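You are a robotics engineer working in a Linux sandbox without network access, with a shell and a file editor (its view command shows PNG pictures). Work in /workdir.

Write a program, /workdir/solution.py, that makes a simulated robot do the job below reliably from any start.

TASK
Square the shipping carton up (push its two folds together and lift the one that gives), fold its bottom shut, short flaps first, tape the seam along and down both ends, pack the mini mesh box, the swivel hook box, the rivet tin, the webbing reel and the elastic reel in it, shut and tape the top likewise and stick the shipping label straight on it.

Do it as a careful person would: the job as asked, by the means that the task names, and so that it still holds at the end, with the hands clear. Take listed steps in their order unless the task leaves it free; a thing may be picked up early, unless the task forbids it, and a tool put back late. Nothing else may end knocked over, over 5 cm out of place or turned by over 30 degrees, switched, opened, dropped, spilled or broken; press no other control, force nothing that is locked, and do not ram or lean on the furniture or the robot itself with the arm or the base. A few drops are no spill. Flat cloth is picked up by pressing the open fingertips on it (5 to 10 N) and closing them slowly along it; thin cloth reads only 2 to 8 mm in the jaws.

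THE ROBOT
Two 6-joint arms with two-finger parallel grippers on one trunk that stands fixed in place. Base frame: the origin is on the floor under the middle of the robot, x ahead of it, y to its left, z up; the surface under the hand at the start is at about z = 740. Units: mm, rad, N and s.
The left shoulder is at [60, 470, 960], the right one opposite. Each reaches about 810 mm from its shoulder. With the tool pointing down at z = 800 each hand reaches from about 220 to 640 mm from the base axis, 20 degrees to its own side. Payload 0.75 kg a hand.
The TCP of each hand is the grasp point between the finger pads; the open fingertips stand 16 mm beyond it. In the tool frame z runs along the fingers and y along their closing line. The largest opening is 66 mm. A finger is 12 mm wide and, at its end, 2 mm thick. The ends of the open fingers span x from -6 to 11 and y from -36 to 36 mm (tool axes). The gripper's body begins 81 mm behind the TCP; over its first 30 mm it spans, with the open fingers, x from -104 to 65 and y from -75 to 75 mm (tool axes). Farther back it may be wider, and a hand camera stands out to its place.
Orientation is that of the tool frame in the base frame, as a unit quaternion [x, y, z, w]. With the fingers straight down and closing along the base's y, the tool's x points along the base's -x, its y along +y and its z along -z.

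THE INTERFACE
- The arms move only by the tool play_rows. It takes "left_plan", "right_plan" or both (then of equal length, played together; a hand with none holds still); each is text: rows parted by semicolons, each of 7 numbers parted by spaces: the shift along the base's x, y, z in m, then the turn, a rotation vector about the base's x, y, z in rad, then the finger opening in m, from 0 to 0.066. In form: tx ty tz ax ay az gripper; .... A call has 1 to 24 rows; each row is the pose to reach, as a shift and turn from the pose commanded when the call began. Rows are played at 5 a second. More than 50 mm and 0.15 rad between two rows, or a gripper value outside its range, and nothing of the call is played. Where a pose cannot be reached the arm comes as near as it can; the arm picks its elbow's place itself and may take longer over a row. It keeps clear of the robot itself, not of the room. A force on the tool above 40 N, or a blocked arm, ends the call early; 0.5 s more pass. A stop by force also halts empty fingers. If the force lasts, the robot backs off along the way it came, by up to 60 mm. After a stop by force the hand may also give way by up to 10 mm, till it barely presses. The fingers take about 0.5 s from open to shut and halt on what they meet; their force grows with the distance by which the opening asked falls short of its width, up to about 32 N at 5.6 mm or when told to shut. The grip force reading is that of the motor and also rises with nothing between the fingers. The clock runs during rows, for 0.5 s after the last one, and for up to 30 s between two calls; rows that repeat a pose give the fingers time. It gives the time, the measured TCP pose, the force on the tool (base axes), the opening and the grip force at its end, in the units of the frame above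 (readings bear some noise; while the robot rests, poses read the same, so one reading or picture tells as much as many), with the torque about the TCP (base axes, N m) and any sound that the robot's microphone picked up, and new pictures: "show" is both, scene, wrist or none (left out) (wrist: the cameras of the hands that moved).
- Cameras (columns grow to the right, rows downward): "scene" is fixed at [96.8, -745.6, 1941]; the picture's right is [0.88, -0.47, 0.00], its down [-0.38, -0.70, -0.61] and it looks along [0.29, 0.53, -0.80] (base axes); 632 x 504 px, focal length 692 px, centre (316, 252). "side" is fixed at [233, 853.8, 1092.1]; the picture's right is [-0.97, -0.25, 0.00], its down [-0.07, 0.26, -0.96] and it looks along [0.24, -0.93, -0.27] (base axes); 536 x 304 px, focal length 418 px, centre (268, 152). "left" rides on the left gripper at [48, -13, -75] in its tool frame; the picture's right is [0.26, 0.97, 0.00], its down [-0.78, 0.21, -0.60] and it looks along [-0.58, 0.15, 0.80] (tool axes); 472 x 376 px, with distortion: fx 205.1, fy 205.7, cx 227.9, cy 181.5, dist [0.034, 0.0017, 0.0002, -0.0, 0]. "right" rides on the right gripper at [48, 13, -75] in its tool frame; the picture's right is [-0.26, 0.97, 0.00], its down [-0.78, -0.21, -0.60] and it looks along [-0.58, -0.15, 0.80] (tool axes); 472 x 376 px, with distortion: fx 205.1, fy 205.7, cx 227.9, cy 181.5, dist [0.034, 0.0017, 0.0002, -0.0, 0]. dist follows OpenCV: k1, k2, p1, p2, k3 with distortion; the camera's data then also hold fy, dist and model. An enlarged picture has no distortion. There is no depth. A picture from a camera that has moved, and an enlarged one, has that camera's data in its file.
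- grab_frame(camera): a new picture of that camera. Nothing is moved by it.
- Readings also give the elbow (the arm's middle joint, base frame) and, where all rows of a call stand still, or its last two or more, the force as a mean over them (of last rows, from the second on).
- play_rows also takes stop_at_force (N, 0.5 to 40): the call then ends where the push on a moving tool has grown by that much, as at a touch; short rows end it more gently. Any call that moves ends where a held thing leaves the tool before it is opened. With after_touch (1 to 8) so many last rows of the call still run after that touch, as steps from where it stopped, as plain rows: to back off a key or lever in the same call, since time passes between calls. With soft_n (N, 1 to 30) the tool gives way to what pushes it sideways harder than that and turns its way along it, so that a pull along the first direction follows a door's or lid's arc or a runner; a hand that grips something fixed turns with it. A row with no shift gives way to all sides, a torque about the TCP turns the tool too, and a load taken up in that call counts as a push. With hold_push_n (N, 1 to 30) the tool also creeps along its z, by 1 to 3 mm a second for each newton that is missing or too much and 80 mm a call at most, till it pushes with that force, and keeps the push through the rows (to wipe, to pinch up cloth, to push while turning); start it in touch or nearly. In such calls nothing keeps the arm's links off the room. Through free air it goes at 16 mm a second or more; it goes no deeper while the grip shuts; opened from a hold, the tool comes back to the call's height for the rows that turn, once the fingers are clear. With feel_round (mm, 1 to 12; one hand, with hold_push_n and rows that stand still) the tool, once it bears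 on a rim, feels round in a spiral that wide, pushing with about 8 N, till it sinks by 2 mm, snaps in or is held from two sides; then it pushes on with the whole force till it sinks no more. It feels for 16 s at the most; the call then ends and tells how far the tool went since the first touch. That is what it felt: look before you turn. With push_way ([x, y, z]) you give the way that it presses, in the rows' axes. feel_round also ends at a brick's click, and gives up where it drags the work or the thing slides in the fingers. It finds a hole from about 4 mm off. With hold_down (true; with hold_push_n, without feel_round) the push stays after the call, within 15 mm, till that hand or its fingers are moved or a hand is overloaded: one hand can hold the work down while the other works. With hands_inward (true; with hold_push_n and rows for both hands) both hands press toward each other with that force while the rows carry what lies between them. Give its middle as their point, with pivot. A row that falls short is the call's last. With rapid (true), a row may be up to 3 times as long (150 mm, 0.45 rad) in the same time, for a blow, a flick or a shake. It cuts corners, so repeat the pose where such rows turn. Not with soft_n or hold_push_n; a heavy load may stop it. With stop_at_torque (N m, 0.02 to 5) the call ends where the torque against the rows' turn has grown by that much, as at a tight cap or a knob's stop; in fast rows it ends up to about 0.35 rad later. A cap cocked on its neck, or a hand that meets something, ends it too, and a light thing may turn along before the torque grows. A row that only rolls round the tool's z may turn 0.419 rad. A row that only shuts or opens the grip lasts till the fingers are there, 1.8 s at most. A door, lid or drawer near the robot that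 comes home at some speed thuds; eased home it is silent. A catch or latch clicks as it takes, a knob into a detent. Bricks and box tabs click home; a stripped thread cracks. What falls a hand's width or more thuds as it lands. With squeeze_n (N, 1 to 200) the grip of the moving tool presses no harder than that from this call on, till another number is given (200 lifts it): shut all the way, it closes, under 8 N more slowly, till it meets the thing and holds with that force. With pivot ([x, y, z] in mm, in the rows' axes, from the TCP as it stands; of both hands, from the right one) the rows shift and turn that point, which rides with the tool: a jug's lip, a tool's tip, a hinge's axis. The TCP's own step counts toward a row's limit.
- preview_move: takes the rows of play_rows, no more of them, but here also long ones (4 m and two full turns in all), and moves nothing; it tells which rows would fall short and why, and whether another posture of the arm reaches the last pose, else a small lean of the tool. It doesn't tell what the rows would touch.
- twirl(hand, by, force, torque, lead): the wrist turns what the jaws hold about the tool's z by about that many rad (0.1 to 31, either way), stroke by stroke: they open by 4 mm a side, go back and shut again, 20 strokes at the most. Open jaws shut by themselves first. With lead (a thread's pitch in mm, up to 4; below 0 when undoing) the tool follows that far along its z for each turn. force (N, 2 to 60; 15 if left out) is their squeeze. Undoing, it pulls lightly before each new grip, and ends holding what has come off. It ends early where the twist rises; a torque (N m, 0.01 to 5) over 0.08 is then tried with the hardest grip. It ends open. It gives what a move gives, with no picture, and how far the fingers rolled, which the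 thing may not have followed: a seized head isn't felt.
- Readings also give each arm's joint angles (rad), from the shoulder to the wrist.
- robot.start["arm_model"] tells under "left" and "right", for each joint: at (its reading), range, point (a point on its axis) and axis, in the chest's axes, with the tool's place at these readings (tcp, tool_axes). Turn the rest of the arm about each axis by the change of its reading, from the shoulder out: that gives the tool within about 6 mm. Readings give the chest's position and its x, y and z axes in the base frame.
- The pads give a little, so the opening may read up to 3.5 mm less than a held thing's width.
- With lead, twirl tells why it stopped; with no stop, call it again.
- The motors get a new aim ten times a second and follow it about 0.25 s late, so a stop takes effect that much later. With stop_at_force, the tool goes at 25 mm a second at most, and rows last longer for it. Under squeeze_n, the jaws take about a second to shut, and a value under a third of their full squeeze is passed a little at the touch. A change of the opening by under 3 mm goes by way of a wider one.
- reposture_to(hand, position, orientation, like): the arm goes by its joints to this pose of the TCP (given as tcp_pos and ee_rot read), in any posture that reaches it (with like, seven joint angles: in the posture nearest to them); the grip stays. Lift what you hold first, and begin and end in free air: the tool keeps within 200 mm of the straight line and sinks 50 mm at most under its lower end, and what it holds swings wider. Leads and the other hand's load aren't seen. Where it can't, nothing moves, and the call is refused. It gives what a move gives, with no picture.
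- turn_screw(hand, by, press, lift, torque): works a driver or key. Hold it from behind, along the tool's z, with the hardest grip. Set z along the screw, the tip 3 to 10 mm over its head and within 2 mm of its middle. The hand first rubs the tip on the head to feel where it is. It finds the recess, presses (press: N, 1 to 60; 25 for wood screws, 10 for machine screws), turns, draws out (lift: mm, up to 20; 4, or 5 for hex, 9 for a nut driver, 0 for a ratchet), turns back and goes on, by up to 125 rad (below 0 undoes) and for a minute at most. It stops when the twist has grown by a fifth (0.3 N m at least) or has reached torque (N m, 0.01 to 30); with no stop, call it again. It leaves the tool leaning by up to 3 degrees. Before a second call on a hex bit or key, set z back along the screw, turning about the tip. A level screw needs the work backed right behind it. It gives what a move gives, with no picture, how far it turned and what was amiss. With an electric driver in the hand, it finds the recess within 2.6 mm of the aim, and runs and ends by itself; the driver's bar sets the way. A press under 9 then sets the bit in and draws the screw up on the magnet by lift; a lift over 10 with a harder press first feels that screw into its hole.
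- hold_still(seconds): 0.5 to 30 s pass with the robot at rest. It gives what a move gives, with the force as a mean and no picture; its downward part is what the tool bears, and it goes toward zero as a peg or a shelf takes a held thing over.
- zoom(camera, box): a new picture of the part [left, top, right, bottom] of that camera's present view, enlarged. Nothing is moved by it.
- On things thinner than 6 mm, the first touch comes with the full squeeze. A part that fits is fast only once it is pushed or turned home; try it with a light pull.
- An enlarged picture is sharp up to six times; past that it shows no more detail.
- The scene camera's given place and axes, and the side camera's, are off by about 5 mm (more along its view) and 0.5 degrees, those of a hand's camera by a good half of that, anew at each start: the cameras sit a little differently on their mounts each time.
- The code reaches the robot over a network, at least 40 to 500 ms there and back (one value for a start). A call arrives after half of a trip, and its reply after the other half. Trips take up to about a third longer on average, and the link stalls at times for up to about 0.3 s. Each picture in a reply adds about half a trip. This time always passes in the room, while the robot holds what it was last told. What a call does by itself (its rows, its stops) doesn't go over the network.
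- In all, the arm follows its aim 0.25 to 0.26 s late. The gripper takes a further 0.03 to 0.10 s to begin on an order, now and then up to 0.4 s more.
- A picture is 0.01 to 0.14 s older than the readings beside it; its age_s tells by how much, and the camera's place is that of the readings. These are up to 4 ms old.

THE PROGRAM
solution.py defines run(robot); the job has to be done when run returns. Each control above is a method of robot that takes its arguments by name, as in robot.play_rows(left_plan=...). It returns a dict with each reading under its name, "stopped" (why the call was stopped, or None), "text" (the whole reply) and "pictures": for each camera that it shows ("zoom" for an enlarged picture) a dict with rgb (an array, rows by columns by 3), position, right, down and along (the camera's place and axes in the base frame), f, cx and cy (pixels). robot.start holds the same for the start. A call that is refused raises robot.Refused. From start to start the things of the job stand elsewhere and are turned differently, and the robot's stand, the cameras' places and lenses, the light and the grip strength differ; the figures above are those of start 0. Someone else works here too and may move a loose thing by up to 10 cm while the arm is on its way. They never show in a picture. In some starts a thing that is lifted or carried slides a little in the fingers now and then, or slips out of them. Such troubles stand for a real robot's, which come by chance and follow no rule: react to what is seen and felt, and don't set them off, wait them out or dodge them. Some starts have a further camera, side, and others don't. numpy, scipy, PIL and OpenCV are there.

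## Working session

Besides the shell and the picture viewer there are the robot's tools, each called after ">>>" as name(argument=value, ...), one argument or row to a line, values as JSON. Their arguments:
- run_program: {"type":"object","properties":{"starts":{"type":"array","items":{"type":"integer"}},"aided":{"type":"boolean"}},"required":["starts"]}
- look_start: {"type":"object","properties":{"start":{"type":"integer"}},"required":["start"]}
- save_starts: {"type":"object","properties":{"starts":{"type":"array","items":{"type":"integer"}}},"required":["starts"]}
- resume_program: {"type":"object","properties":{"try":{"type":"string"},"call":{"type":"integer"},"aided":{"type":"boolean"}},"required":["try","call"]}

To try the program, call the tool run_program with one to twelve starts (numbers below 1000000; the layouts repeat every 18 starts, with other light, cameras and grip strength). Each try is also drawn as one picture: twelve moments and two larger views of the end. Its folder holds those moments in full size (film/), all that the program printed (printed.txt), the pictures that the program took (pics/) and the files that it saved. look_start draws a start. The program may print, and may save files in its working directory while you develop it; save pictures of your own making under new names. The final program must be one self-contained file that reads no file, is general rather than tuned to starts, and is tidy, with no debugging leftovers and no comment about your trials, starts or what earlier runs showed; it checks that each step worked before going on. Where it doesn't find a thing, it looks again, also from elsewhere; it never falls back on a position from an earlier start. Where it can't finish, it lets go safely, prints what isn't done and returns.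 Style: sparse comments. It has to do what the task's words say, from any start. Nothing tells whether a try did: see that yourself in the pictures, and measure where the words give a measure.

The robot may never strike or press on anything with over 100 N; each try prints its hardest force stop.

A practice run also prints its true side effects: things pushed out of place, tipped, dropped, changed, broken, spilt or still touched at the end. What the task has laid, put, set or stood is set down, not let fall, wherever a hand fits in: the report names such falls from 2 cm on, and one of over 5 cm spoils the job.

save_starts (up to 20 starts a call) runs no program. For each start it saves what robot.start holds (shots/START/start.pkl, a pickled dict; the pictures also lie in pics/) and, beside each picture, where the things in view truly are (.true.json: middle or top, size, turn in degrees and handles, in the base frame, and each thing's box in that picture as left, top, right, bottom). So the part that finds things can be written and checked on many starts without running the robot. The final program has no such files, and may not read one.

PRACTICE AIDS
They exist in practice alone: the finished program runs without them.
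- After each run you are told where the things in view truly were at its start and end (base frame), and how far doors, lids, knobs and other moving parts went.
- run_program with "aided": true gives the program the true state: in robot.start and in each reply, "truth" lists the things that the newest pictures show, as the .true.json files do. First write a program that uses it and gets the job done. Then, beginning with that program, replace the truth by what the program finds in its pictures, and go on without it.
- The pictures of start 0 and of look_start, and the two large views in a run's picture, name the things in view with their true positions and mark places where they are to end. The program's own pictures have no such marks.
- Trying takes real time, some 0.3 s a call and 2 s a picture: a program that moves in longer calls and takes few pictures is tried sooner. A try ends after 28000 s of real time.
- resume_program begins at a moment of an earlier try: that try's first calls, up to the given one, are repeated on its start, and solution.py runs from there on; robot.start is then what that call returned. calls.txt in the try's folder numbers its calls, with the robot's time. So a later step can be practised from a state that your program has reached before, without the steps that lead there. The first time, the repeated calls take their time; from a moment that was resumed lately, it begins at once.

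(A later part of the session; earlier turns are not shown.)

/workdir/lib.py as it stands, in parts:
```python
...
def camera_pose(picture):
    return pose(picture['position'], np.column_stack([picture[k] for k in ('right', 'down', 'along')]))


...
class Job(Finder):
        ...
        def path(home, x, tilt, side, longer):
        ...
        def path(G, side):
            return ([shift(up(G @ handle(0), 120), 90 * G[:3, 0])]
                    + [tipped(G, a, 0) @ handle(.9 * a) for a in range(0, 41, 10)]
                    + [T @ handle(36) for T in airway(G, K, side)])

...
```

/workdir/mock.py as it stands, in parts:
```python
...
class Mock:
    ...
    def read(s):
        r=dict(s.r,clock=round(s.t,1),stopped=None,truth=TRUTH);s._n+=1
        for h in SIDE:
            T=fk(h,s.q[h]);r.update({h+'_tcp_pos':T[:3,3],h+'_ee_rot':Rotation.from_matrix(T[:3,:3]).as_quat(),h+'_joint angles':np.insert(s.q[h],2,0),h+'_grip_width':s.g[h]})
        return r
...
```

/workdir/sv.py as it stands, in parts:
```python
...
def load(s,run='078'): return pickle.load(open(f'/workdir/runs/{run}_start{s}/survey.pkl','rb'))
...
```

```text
truly, at the start (base frame, mm): shipping carton middle [484.0, -4.0, 742.0], turned -120.0 degrees; mini mesh box middle [550.0, 313.0, 762.0], turned 96.0 degrees; shipping carton inside top [445.0, 18.0, 828.0], turned -120.0 degrees; swivel hook box middle [639.0, 277.0, 757.0], turned 96.0 degrees; rivet tin middle [629.0, 379.0, 756.0], turned 96.0 degrees; webbing reel middle [726.0, 281.0, 759.0], turned 96.0 degrees; elastic reel middle [716.0, 381.0, 765.0], turned 96.0 degrees; shipping label middle [697.0, -386.0, 815.0], turned -78.0 degrees; shipping carton back bottom flap middle [319.0, -105.0, 752.0], turned to 0.0 degrees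 (shut 90.0, open 0.0); shipping carton right bottom flap middle [305.0, -138.0, 745.0], turned to -0.0 degrees (shut 90.0, open 0.0); shipping carton back wall middle [400.0, -152.0, 752.0], turned to 178.0 degrees (shut 90.0, open 0.0); shipping carton right wall middle [383.0, -182.0, 745.0], turned to 2.0 degrees (shut 90.0, open 0.0); shipping carton left bottom flap middle [423.0, 71.0, 749.0], turned to 0.0 degrees (shut 90.0, open 0.0); shipping carton front bottom flap middle [402.0, 42.0, 742.0], turned to 0.0 degrees (shut 90.0, open 0.0); shipping carton left wall middle [501.0, 27.0, 749.0], turned to 2.0 degrees (shut 90.0, open 0.0); shipping carton back top flap middle [482.0, -198.0, 752.0], turned to 0.0 degrees (shut 90.0, open 0.0)
truly, at the end (base frame, mm): shipping carton middle [307.0, -77.0, 792.0], turned 146.0 degrees; mini mesh box middle [354.0, -4.0, 761.0], turned 56.0 degrees; shipping carton inside top [355.0, -4.0, 748.0], turned 146.0 degrees; swivel hook box middle [278.0, 35.0, 760.0], turned 60.0 degrees; rivet tin middle [421.0, -59.0, 759.0], turned -9.0 degrees; webbing reel middle [336.0, -33.0, 794.0], turned -11.0 degrees; elastic reel middle [373.0, 15.0, 800.0], turned -36.0 degrees; shipping label middle [327.0, -38.0, 845.0], turned 56.0 degrees; blue tape gun middle [436.0, -413.0, 769.0], turned -7.0 degrees; shipping carton front top flap middle [330.0, -41.0, 843.0], turned to 90.2 degrees (shut 90.0, open 0.0); shipping carton back top flap middle [377.0, 33.0, 843.0], turned to 90.1 degrees (shut 90.0, open 0.0); shipping carton back wall middle [401.0, 69.0, 792.0], turned to 90.7 degrees (shut 90.0, open 0.0); shipping carton left top flap middle [419.0, -48.0, 839.0], turned to 89.9 degrees (shut 90.0, open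 0.0); shipping carton left wall middle [455.0, -71.0, 792.0], turned to 89.3 degrees (shut 90.0, open 0.0); picking tray middle [643.0, 328.0, 746.0], turned 97.0 degrees; shipping carton right bottom flap middle [289.0, 40.0, 745.0], turned to 89.7 degrees (shut 90.0, open 0.0)
truly, parts that move: shipping carton back bottom flap turns from 90 (shut) to 0 (open) degrees: 0 at the start, -1.4 to 90.3 on the way, 90 at the end; shipping carton right bottom flap turns from 90 (shut) to 0 (open) degrees: -0 at the start, -0 to 142.8 on the way, 89.7 at the end; shipping carton back wall turns from 90 (shut) to 0 (open) degrees: 178 at the start, 45 to 178 on the way, 90.7 at the end; shipping carton right wall turns from 90 (shut) to 0 (open) degrees: 2 at the start, 2 to 135 on the way, 89.3 at the end; shipping carton left bottom flap turns from 90 (shut) to 0 (open) degrees: 0 at the start, 0 to 146.9 on the way, 89.7 at the end; shipping carton front bottom flap turns from 90 (shut) to 0 (open) degrees: 0 at the start, -1.4 to 90.3 on the way, 90 at the end; shipping carton left wall turns from 90 (shut) to 0 (open) degrees: 2 at the start, 2 to 135 on the way, 89.3 at the end; shipping carton back top flap turns from 90 (shut) to 0 (open) degrees: 0 at the start, -75.8 to 90.3 on the way, 90.1 at the end
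The carton is packed and labelled.

start 166: the program ran to its end; ended at 1258 s after 701 calls; force stops 0; side effects: none; picture: runs/106_start166/film.png
truly, at the start (base frame, mm): shipping carton middle [401.0, -1.0, 742.0], turned -95.0 degrees; mini mesh box middle [512.0, 334.0, 762.0], turned 74.0 degrees; shipping carton inside top [356.0, 4.0, 828.0], turned -95.0 degrees; swivel hook box middle [582.0, 267.0, 757.0], turned 74.0 degrees; rivet tin middle [609.0, 365.0, 756.0], turned 74.0 degrees; webbing reel middle [664.0, 239.0, 759.0], turned 74.0 degrees; elastic reel middle [691.0, 335.0, 765.0], turned 74.0 degrees; shipping label middle [657.0, -380.0, 815.0], turned -90.0 degrees; navy mesh sample middle [359.0, 655.0, 757.0]; shipping carton back bottom flap middle [291.0, -161.0, 752.0], turned to 0.0 degrees (shut 90.0, open 0.0); shipping carton back wall middle [385.0, -170.0, 752.0], turned to 178.0 degrees (shut 90.0, open 0.0); shipping carton right bottom flap middle [292.0, -196.0, 745.0], turned to -0.0 degrees (shut 90.0, open 0.0); shipping carton right wall middle [381.0, -205.0, 745.0], turned to 2.0 degrees (shut 90.0, open 0.0); shipping carton front bottom flap middle [307.0, 8.0, 742.0], turned to 0.0 degrees (shut 90.0, open 0.0); shipping carton left bottom flap middle [314.0, 43.0, 749.0], turned to 0.0 degrees (shut 90.0, open 0.0); shipping carton left wall middle [404.0, 34.0, 749.0], turned to 2.0 degrees (shut 90.0, open 0.0)
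truly, at the end (base frame, mm): shipping carton middle [308.0, -74.0, 792.0], turned 146.0 degrees; mini mesh box middle [358.0, -1.0, 761.0], turned -126.0 degrees; shipping carton inside top [357.0, -2.0, 748.0], turned 146.0 degrees; swivel hook box middle [283.0, 34.0, 760.0], turned 59.0 degrees; rivet tin middle [418.0, -56.0, 759.0], turned -60.0 degrees; webbing reel middle [341.0, -32.0, 794.0], turned -34.0 degrees; elastic reel middle [377.0, 23.0, 800.0], turned -35.0 degrees; shipping label middle [330.0, -35.0, 845.0], turned 56.0 degrees; blue tape gun middle [422.0, -381.0, 769.0], turned 0.0 degrees; shipping carton front top flap middle [332.0, -38.0, 843.0], turned to 90.2 degrees (shut 90.0, open 0.0); shipping carton left top flap middle [421.0, -46.0, 839.0], turned to 89.9 degrees (shut 90.0, open 0.0); shipping carton right top flap middle [291.0, 43.0, 839.0], turned to 89.9 degrees (shut 90.0, open 0.0); shipping carton back top flap middle [380.0, 35.0, 843.0], turned to 90.1 degrees (shut 90.0, open 0.0); shipping carton back wall middle [404.0, 71.0, 792.0], turned to 90.7 degrees (shut 90.0, open 0.0); shipping carton left wall middle [457.0, -70.0, 792.0], turned to 89.3 degrees (shut 90.0, open 0.0); shipping carton right wall middle [255.0, 67.0, 792.0], turned to 89.3 degrees (shut 90.0, open 0.0)
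truly, parts that move: shipping carton back bottom flap turns from 90 (shut) to 0 (open) degrees: 0 at the start, -1.5 to 90.3 on the way, 90 at the end; shipping carton back wall turns from 90 (shut) to 0 (open) degrees: 178 at the start, 45 to 178 on the way, 90.7 at the end; shipping carton right bottom flap turns from 90 (shut) to 0 (open) degrees: -0 at the start, -0 to 141 on the way, 89.7 at the end; shipping carton right wall turns from 90 (shut) to 0 (open) degrees: 2 at the start, 2 to 135 on the way, 89.3 at the end; shipping carton front bottom flap turns from 90 (shut) to 0 (open) degrees: 0 at the start, -1.4 to 90.3 on the way, 90 at the end; shipping carton left bottom flap turns from 90 (shut) to 0 (open) degrees: 0 at the start, 0 to 145 on the way, 89.7 at the end; shipping carton left wall turns from 90 (shut) to 0 (open) degrees: 2 at the start, 2 to 135 on the way, 89.3 at the end; shipping carton back top flap turns from 90 (shut) to 0 (open) degrees: 0 at the start, -75.5 to 90.3 on the way, 90.1 at the end
The carton is packed and labelled.

start 167: the program ran to its end; ended at 1449 s after 682 calls; force stops 0; side effects: none; picture: runs/106_start167/film.png
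truly, at the start (base frame, mm): shipping carton middle [315.0, -4.0, 742.0], turned -85.0 degrees; mini mesh box middle [648.0, 250.0, 762.0], turned -86.0 degrees; shipping carton inside top [270.0, -8.0, 828.0], turned -85.0 degrees; swivel hook box middle [560.0, 290.0, 757.0], turned -86.0 degrees; rivet tin middle [567.0, 188.0, 756.0], turned -86.0 degrees; webbing reel middle [473.0, 289.0, 759.0], turned -86.0 degrees; elastic reel middle [479.0, 189.0, 765.0], turned -86.0 degrees; shipping label middle [706.0, -410.0, 815.0], turned -89.0 degrees; picking tray middle [558.0, 244.0, 746.0], turned -86.0 degrees; shipping carton left wall middle [312.0, 31.0, 749.0], turned to 2.0 degrees (shut 90.0, open 0.0); shipping carton left bottom flap middle [222.0, 23.0, 749.0], turned to 0.0 degrees (shut 90.0, open 0.0); shipping carton front bottom flap middle [221.0, -12.0, 742.0], turned to 0.0 degrees (shut 90.0, open 0.0); shipping carton back wall middle [329.0, -174.0, 752.0], turned to 178.0 degrees (shut 90.0, open 0.0); shipping carton back bottom flap middle [236.0, -182.0, 752.0], turned to 0.0 degrees (shut 90.0, open 0.0); shipping carton left top flap middle [402.0, 38.0, 749.0], turned to 0.0 degrees (shut 90.0, open 0.0); shipping carton front top flap middle [408.0, 3.0, 742.0], turned to 0.0 degrees (shut 90.0, open 0.0)
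truly, at the end (base frame, mm): shipping carton middle [293.0, -68.0, 792.0], turned 145.0 degrees; mini mesh box middle [341.0, 4.0, 761.0], turned -126.0 degrees; shipping carton inside top [343.0, 3.0, 748.0], turned 145.0 degrees; swivel hook box middle [272.0, 42.0, 760.0], turned -122.0 degrees; rivet tin middle [404.0, -54.0, 759.0], turned 165.0 degrees; webbing reel middle [324.0, -19.0, 794.0], turned 166.0 degrees; elastic reel middle [362.0, 27.0, 800.0], turned 166.0 degrees; shipping label middle [318.0, -32.0, 845.0], turned 54.0 degrees; blue tape gun middle [489.0, -380.0, 769.0], turned -20.0 degrees; shipping carton right top flap middle [278.0, 49.0, 839.0], turned to 89.9 degrees (shut 90.0, open 0.0); shipping carton back top flap middle [367.0, 39.0, 843.0], turned to 90.1 degrees (shut 90.0, open 0.0); shipping carton back wall middle [392.0, 74.0, 792.0], turned to 90.4 degrees (shut 90.0, open 0.0); shipping carton left top flap middle [407.0, -42.0, 839.0], turned to 89.9 degrees (shut 90.0, open 0.0); picking tray middle [559.0, 247.0, 746.0], turned -86.0 degrees; shipping carton front top flap middle [318.0, -33.0, 843.0], turned to 90.2 degrees (shut 90.0, open 0.0); shipping carton left wall middle [442.0, -67.0, 792.0], turned to 89.6 degrees (shut 90.0, open 0.0)
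truly, parts that move: shipping carton left wall turns from 90 (shut) to 0 (open) degrees: 2 at the start, 2 to 135 on the way, 89.6 at the end; shipping carton left bottom flap turns from 90 (shut) to 0 (open) degrees: 0 at the start, 0 to 145.7 on the way, 89.7 at the end; shipping carton front bottom flap turns from 90 (shut) to 0 (open) degrees: 0 at the start, -1.4 to 90.3 on the way, 90 at the end; shipping carton back wall turns from 90 (shut) to 0 (open) degrees: 178 at the start, 45 to 178 on the way, 90.4 at the end; shipping carton back bottom flap turns from 90 (shut) to 0 (open) degrees: 0 at the start, -1.5 to 90.3 on the way, 90 at the end; shipping carton left top flap turns from 90 (shut) to 0 (open) degrees: 0 at the start, 0 to 140 on the way, 89.9 at the end; shipping carton front top flap turns from 90 (shut) to 0 (open) degrees: 0 at the start, -74.9 to 90.3 on the way, 90.2 at the end; shipping carton right wall turns from 90 (shut) to 0 (open) degrees: 2 at the start, 2 to 135 on the way, 89.6 at the end
The carton is packed and labelled.
```

```bash
cd /workdir; cat > ends.py <<'EOF'
"""montage of the tape-end pictures of unaided runs: python3 ends.py out.png run starts..."""
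import sys,json,glob,os,numpy as np,cv2
def pics(d):
    out=[]
    for f in sorted(glob.glob(d+'/pics/*.json'),key=lambda f:(int(os.path.basename(f).split('_')[0]),f)):
        if 'true' in f: continue
        j=json.load(open(f));out.append((f[:-5]+'.png',os.path.basename(f)[:-5].split('_')[1],j))
    return out
def crop(p,s=2):
    im=cv2.imread(p[0]);c=im[20:190,128:328]
    return cv2.resize(c,(240,204),interpolation=cv2.INTER_CUBIC)
rows=[]
for S in sys.argv[3:]:
    P=pics(f'runs/{sys.argv[2]}_start{S}');found=[]
    for i,(f,c,j) in enumerate(P):
        if c=='right' and i>4 and P[i-1][1]=='left' and P[i-2][1]=='right' and P[i-3][1]=='left' and P[i-4][1]=='right' and P[i-5][1]=='left':
            n=[int(os.path.basename(P[i-k][0]).split('_')[0]) for k in range(4)]
            if n[2]-n[3]==1 and j['position'][2]<1100 and j['position'][1]<-150: found.append(i)
    low=[i for i in found if P[i][2]['position'][2]<990];high=[i for i in found if i not in low]
    print(S,[(os.path.basename(P[i][0]),np.round(P[i][2]['position']).tolist()) for i in found])
    row=[crop(P[i-k]) for grp in (high,low) for i in grp[-1:] for k in (1,0)]
    row+=[np.zeros((204,240,3),np.uint8)]*(4-len(row))
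    r=np.hstack(row);cv2.putText(r,S,(4,18),0,.6,(0,255,255),2);rows.append(r)
if len(rows)%2: rows.append(rows[0]*0)
cv2.imwrite(sys.argv[1],np.vstack([np.hstack(rows[i:i+2]) for i in range(0,len(rows),2)]))
EOF
python3 ends.py m.png 106 $(seq 156 167)
```

```text
156 [('108_right.png', [400.0, -249.0, 904.0]), ('347_right.png', [543.0, -264.0, 1009.0]), ('678_right.png', [531.0, -262.0, 926.0])]
157 [('100_right.png', [373.0, -216.0, 945.0]), ('109_right.png', [364.0, -204.0, 945.0]), ('115_right.png', [382.0, -300.0, 903.0]), ('346_right.png', [540.0, -272.0, 1011.0]), ('675_right.png', [539.0, -258.0, 929.0])]
158 [('110_right.png', [372.0, -156.0, 947.0]), ('116_right.png', [384.0, -164.0, 946.0]), ('124_right.png', [372.0, -156.0, 949.0]), ('130_right.png', [389.0, -250.0, 904.0]), ('449_right.png', [533.0, -272.0, 1004.0]), ('818_right.png', [533.0, -261.0, 923.0])]
159 [('112_right.png', [387.0, -200.0, 904.0]), ('681_right.png', [530.0, -263.0, 924.0])]
160 [('101_right.png', [390.0, -237.0, 946.0]), ('109_right.png', [364.0, -212.0, 942.0]), ('115_right.png', [379.0, -223.0, 947.0]), ('123_right.png', [366.0, -214.0, 947.0]), ('129_right.png', [385.0, -306.0, 905.0]), ('390_right.png', [538.0, -277.0, 1010.0]), ('724_right.png', [525.0, -272.0, 925.0])]
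161 [('099_right.png', [378.0, -230.0, 944.0]), ('107_right.png', [368.0, -210.0, 945.0]), ('113_right.png', [378.0, -310.0, 904.0]), ('702_right.png', [525.0, -260.0, 923.0])]
162 [('101_right.png', [381.0, -237.0, 946.0]), ('110_right.png', [363.0, -208.0, 948.0]), ('115_right.png', [376.0, -219.0, 948.0]), ('123_right.png', [367.0, -209.0, 946.0]), ('129_right.png', [382.0, -304.0, 905.0]), ('448_right.png', [528.0, -289.0, 1011.0]), ('780_right.png', [536.0, -263.0, 930.0])]
163 [('107_right.png', [366.0, -169.0, 942.0]), ('112_right.png', [381.0, -178.0, 944.0]), ('120_right.png', [366.0, -166.0, 948.0]), ('126_right.png', [387.0, -263.0, 906.0]), ('360_right.png', [543.0, -269.0, 1010.0]), ('682_right.png', [520.0, -274.0, 927.0])]
164 [('097_right.png', [387.0, -227.0, 944.0]), ('105_right.png', [370.0, -213.0, 947.0]), ('111_right.png', [388.0, -307.0, 906.0]), ('343_right.png', [557.0, -276.0, 979.0]), ('678_right.png', [544.0, -260.0, 931.0])]
165 [('099_right.png', [372.0, -219.0, 946.0]), ('107_right.png', [370.0, -210.0, 948.0]), ('113_right.png', [386.0, -303.0, 904.0]), ('365_right.png', [535.0, -268.0, 1006.0]), ('694_right.png', [526.0, -262.0, 924.0])]
166 [('097_right.png', [373.0, -228.0, 945.0]), ('105_right.png', [371.0, -207.0, 948.0]), ('111_right.png', [370.0, -224.0, 944.0]), ('119_right.png', [370.0, -210.0, 949.0]), ('125_right.png', [378.0, -304.0, 903.0]), ('359_right.png', [553.0, -262.0, 969.0]), ('694_right.png', [532.0, -263.0, 926.0])]
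167 [('101_right.png', [360.0, -236.0, 946.0]), ('109_right.png', [371.0, -211.0, 945.0]), ('115_right.png', [378.0, -310.0, 903.0]), ('349_right.png', [537.0, -259.0, 1002.0]), ('683_right.png', [509.0, -256.0, 923.0])]
```

```bash
cd /workdir; python3 - <<'EOF'
s=open('ends.py').read()
a=s.index("    for i,(f,c,j) in enumerate(P):");b=s.index("    row=[crop")
s=s[:a]+'''    num=lambda i:int(os.path.basename(P[i][0]).split('_')[0])
    for i,(f,c,j) in enumerate(P):
        p=j['position']
        if c=='right' and i>4 and num(i)>200 and P[i-1][1]=='left' and P[i-2][1]=='right' and P[i-3][1]=='left' and num(i-2)-num(i-3)==1 and p[0]>470 and -320<p[1]<-200 and p[2]<1060: found.append(i)
    low=[i for i in found if P[i][2]['position'][2]<950];high=[i for i in found if i not in low]
    print(S,[num(i) for i in high],[num(i) for i in low])
'''+s[b:]
open('ends.py','w').write(s)
EOF
python3 ends.py m.png 106 $(seq 156 167); python3 ends.py m2.png 105 $(seq 144 155)
```

```text
156 [347] [678]
157 [346] [675]
158 [449] [818]
159 [] [681]
160 [390] [724]
161 [] [702]
162 [448] [780]
163 [360] [682]
164 [343] [678]
165 [365] [694]
166 [359] [694]
167 [349] [683]
144 [343] [702]
145 [365] [697]
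146 [353] [698]
147 [] [679]
148 [345] [676]
149 [349] [674]
150 [] [677]
151 [328] [653]
152 [350] [686]
153 [359] [679, 776]
154 [344] [675, 772]
155 [354] [687]
```

View /workdir/m.png

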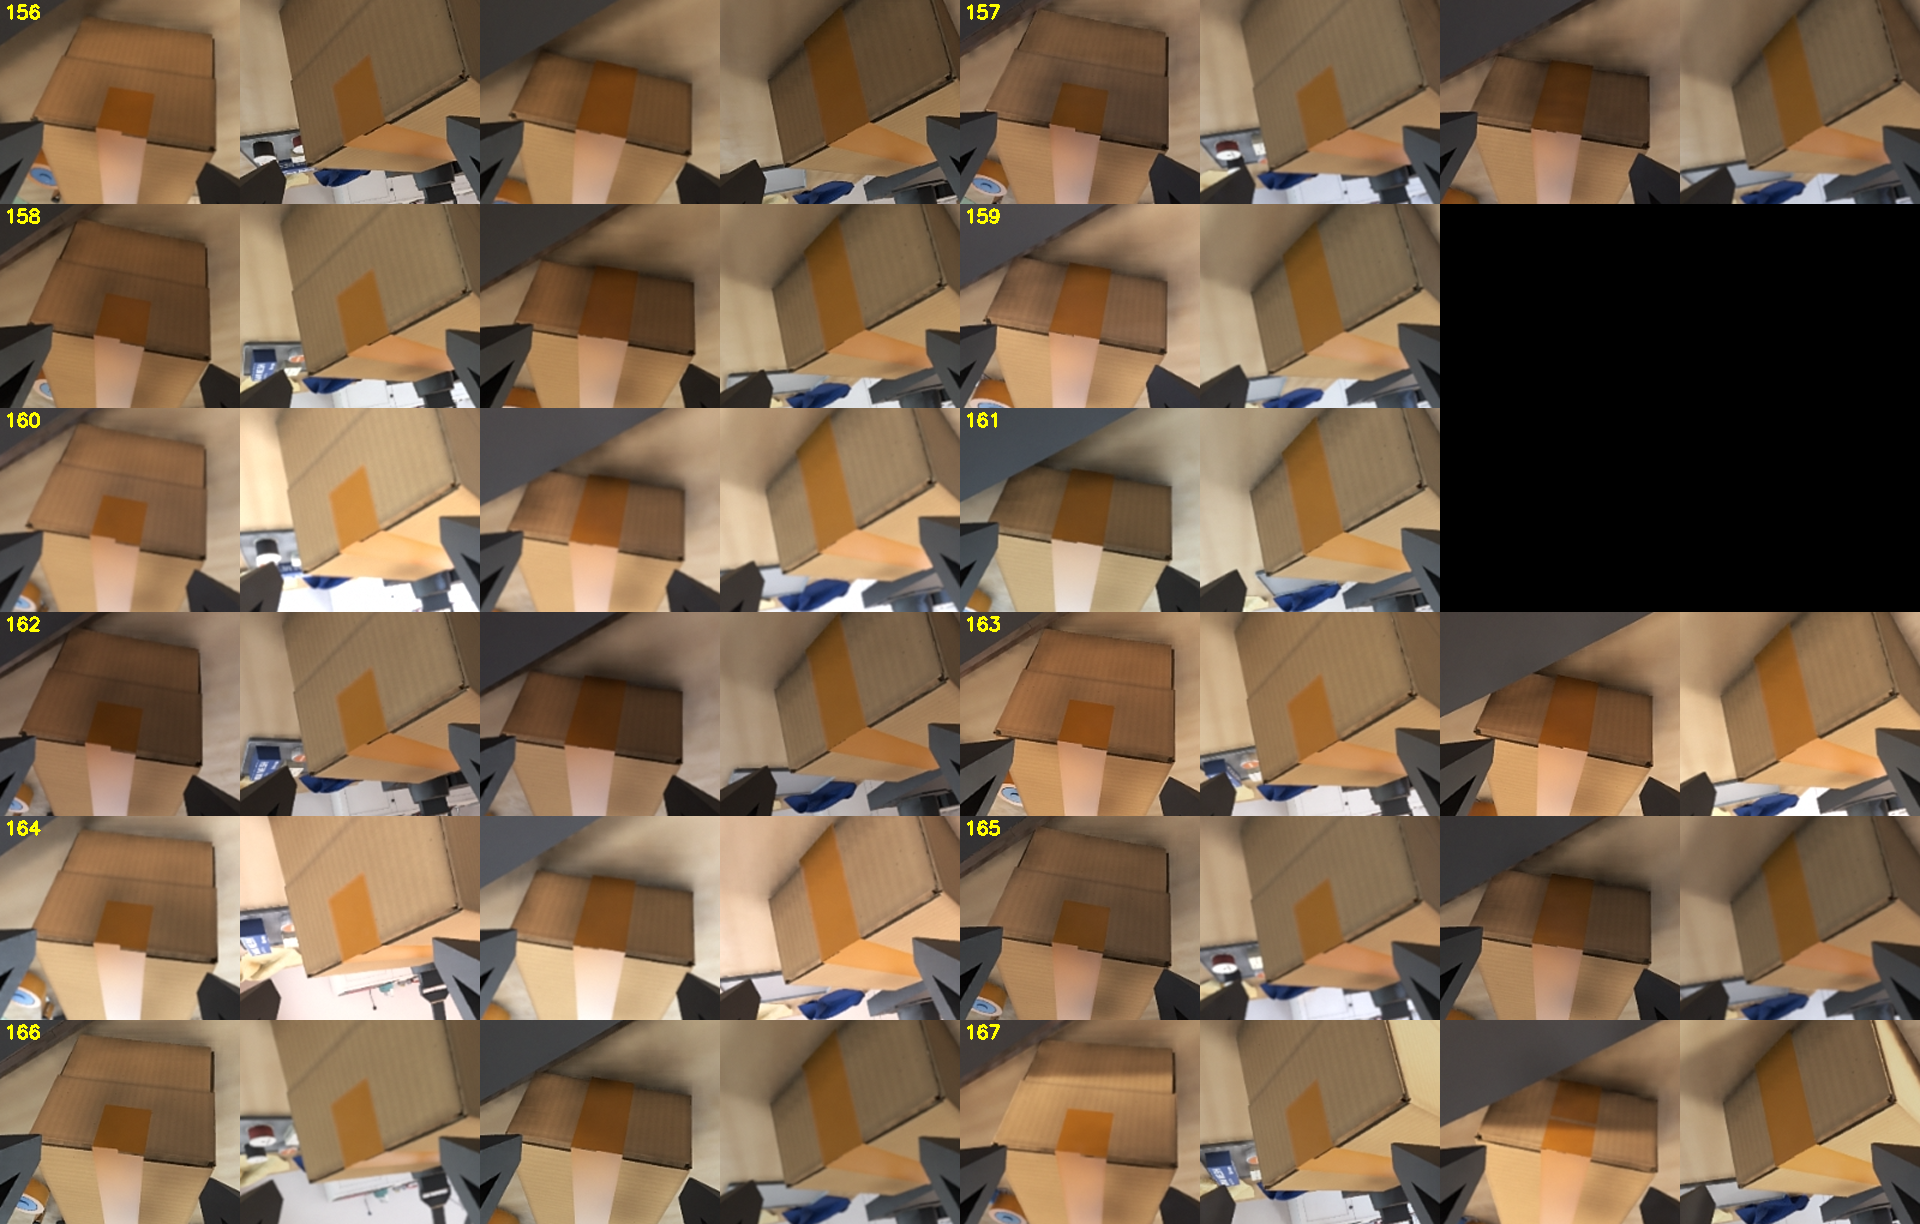

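```bash
cd /workdir; ls runs/106_start159/pics | grep png | sed -n '40,80p' | tr '\n' ' '; echo; ls runs/106_start161/pics | grep png | sed -n '38,80p'| tr '\n' ' '; echo; ls runs/106_start167/pics | grep png | tail -12| tr '\n' ' '; cat tv.py
```

```text
237_left.png 240_right.png 260_right.png 263_right.png 267_right.png 272_right.png 285_left.png 293_left.png 295_left.png 301_left.png 334_right.png 337_left.png 340_right.png 341_left.png 343_right.png 346_left.png 349_right.png 367_left.png 370_right.png 398_left.png 401_right.png 405_left.png 423_left.png 426_left.png 449_left.png 453_left.png 472_left.png 476_left.png 496_left.png 500_left.png 517_left.png 520_left.png 523_right.png 554_left.png 557_right.png 572_left.png 576_right.png 579_left.png 582_right.png 601_right.png 604_right.png 
229_left.png 232_right.png 253_left.png 258_right.png 261_left.png 264_right.png 285_right.png 288_right.png 302_left.png 310_left.png 312_left.png 318_left.png 351_right.png 354_left.png 357_right.png 358_left.png 360_right.png 363_left.png 366_right.png 385_left.png 388_right.png 416_left.png 419_right.png 423_left.png 443_left.png 446_left.png 455_left.png 458_left.png 481_left.png 485_left.png 502_left.png 506_left.png 522_left.png 526_left.png 541_left.png 544_left.png 547_right.png 577_left.png 580_right.png 595_left.png 599_right.png 602_left.png 605_right.png 
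669_right.png 672_left.png 675_right.png 676_left.png 677_right.png 680_left.png 683_right.png 687_right.png 701_left.png 724_right.png 727_left.png 739_left.png """tv.py out.png run:tag ... : rectified end walls and top from saved 'tape' views"""
import sys,pickle,copy
from lib import *
def eyes(k):
    e=Eyes.__new__(Eyes);e.belief=k['belief'];e.base=k['base'];e.mount=k['mount'];return e
def mk(c,p,last): return View(c,p,np.delete(last[c+'_joint angles'],2))
rows=[]
for a in sys.argv[2:]:
    run,tag=a.split(':');tiles=[]
    for k in pickle.load(open(f'runs/{run}/views_{tag}.pkl','rb')):
        if k['name']!='tape': continue
        e=eyes(k);K=e.place('carton');vs=[mk(*v) for v in k['views']]
        for v,end in ((vs[2],-1),(vs[3],1)):
            zz,yy=np.mgrid[30:-95:-.7,50:-50:-.7];P=apply(K,np.stack([end*np.where(zz>5,122-zz+5,122),yy,np.minimum(zz,5)],-1))
            im=sample(v.rgb,v.project(e.eye(v),P)).copy()
            for t in (5,-15,-35,-55,-75): im[int((30-t)/.7),:10]=255
            cv2.putText(im,run[-3:]+':'+tag+('n' if end<0 else 'f'),(2,174),0,.4,(255,255,0));tiles.append(im)
    rows+=tiles
n=8;rows+=[rows[0]*0]*(-len(rows)%n)
cv2.imwrite(sys.argv[1],np.vstack([np.hstack(rows[i:i+n]) for i in range(0,len(rows),n)])[...,::-1])
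```

View /workdir/m2.png

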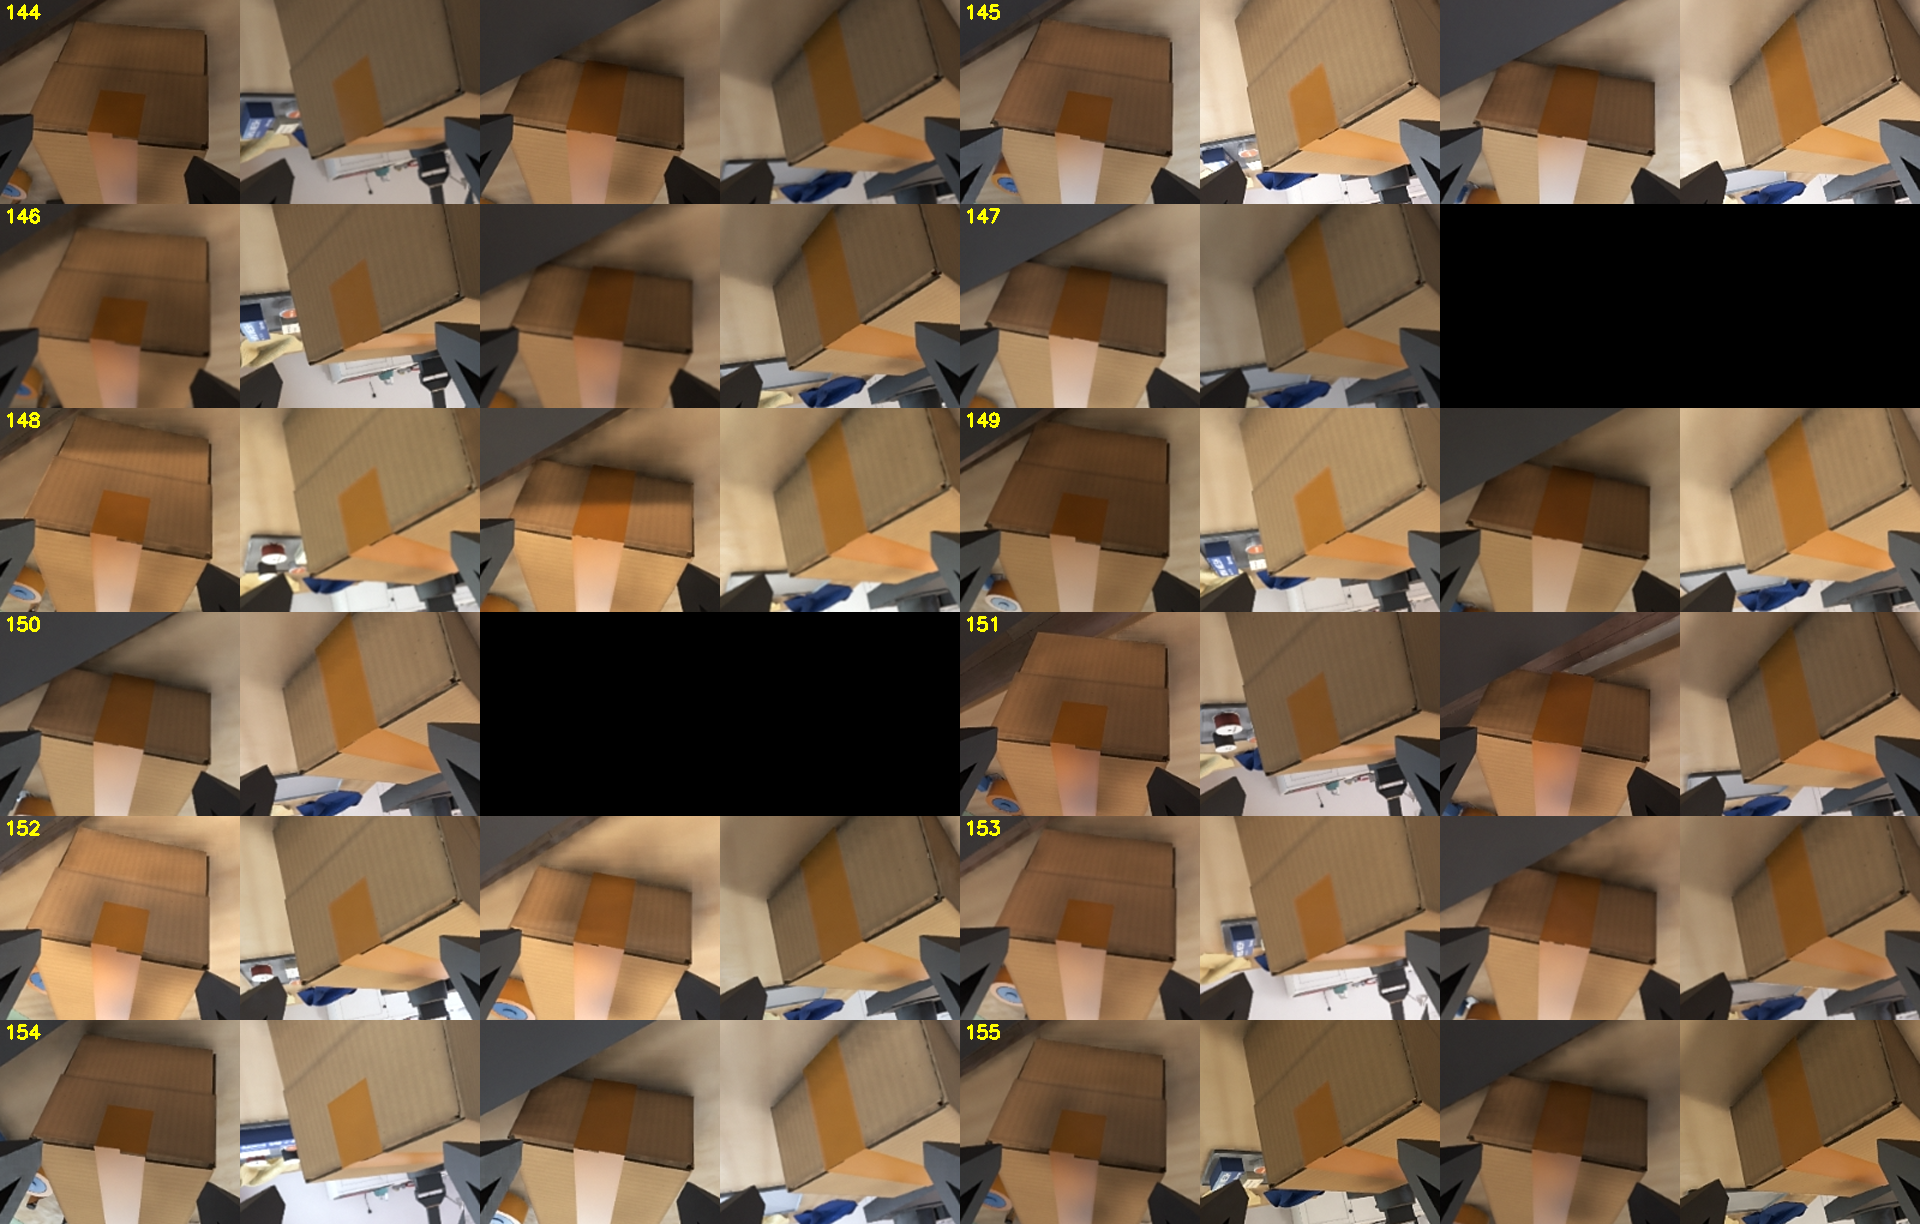

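```bash
cd /workdir; python3 - <<'EOF'
import cv2,numpy as np
def c(f,box=(150,50,310,170)):
    im=cv2.imread('runs/'+f);x0,y0,x1,y1=box
    t=cv2.resize(im[y0:y1,x0:x1],(640,480),interpolation=cv2.INTER_CUBIC);cv2.putText(t,f[9:12]+' '+f.split('/')[-1],(5,20),0,.6,(0,255,255),2);return t
r1=[c('106_start167/pics/680_left.png'),c('106_start159/pics/346_left.png'),c('106_start159/pics/349_right.png')]
r2=[c('105_start148/pics/673_left.png'),c('106_start161/pics/363_left.png'),c('106_start161/pics/366_right.png')]
cv2.imwrite('m.png',np.vstack([np.hstack(r1),np.hstack(r2)]))
EOF
```

```text
(no output)
```

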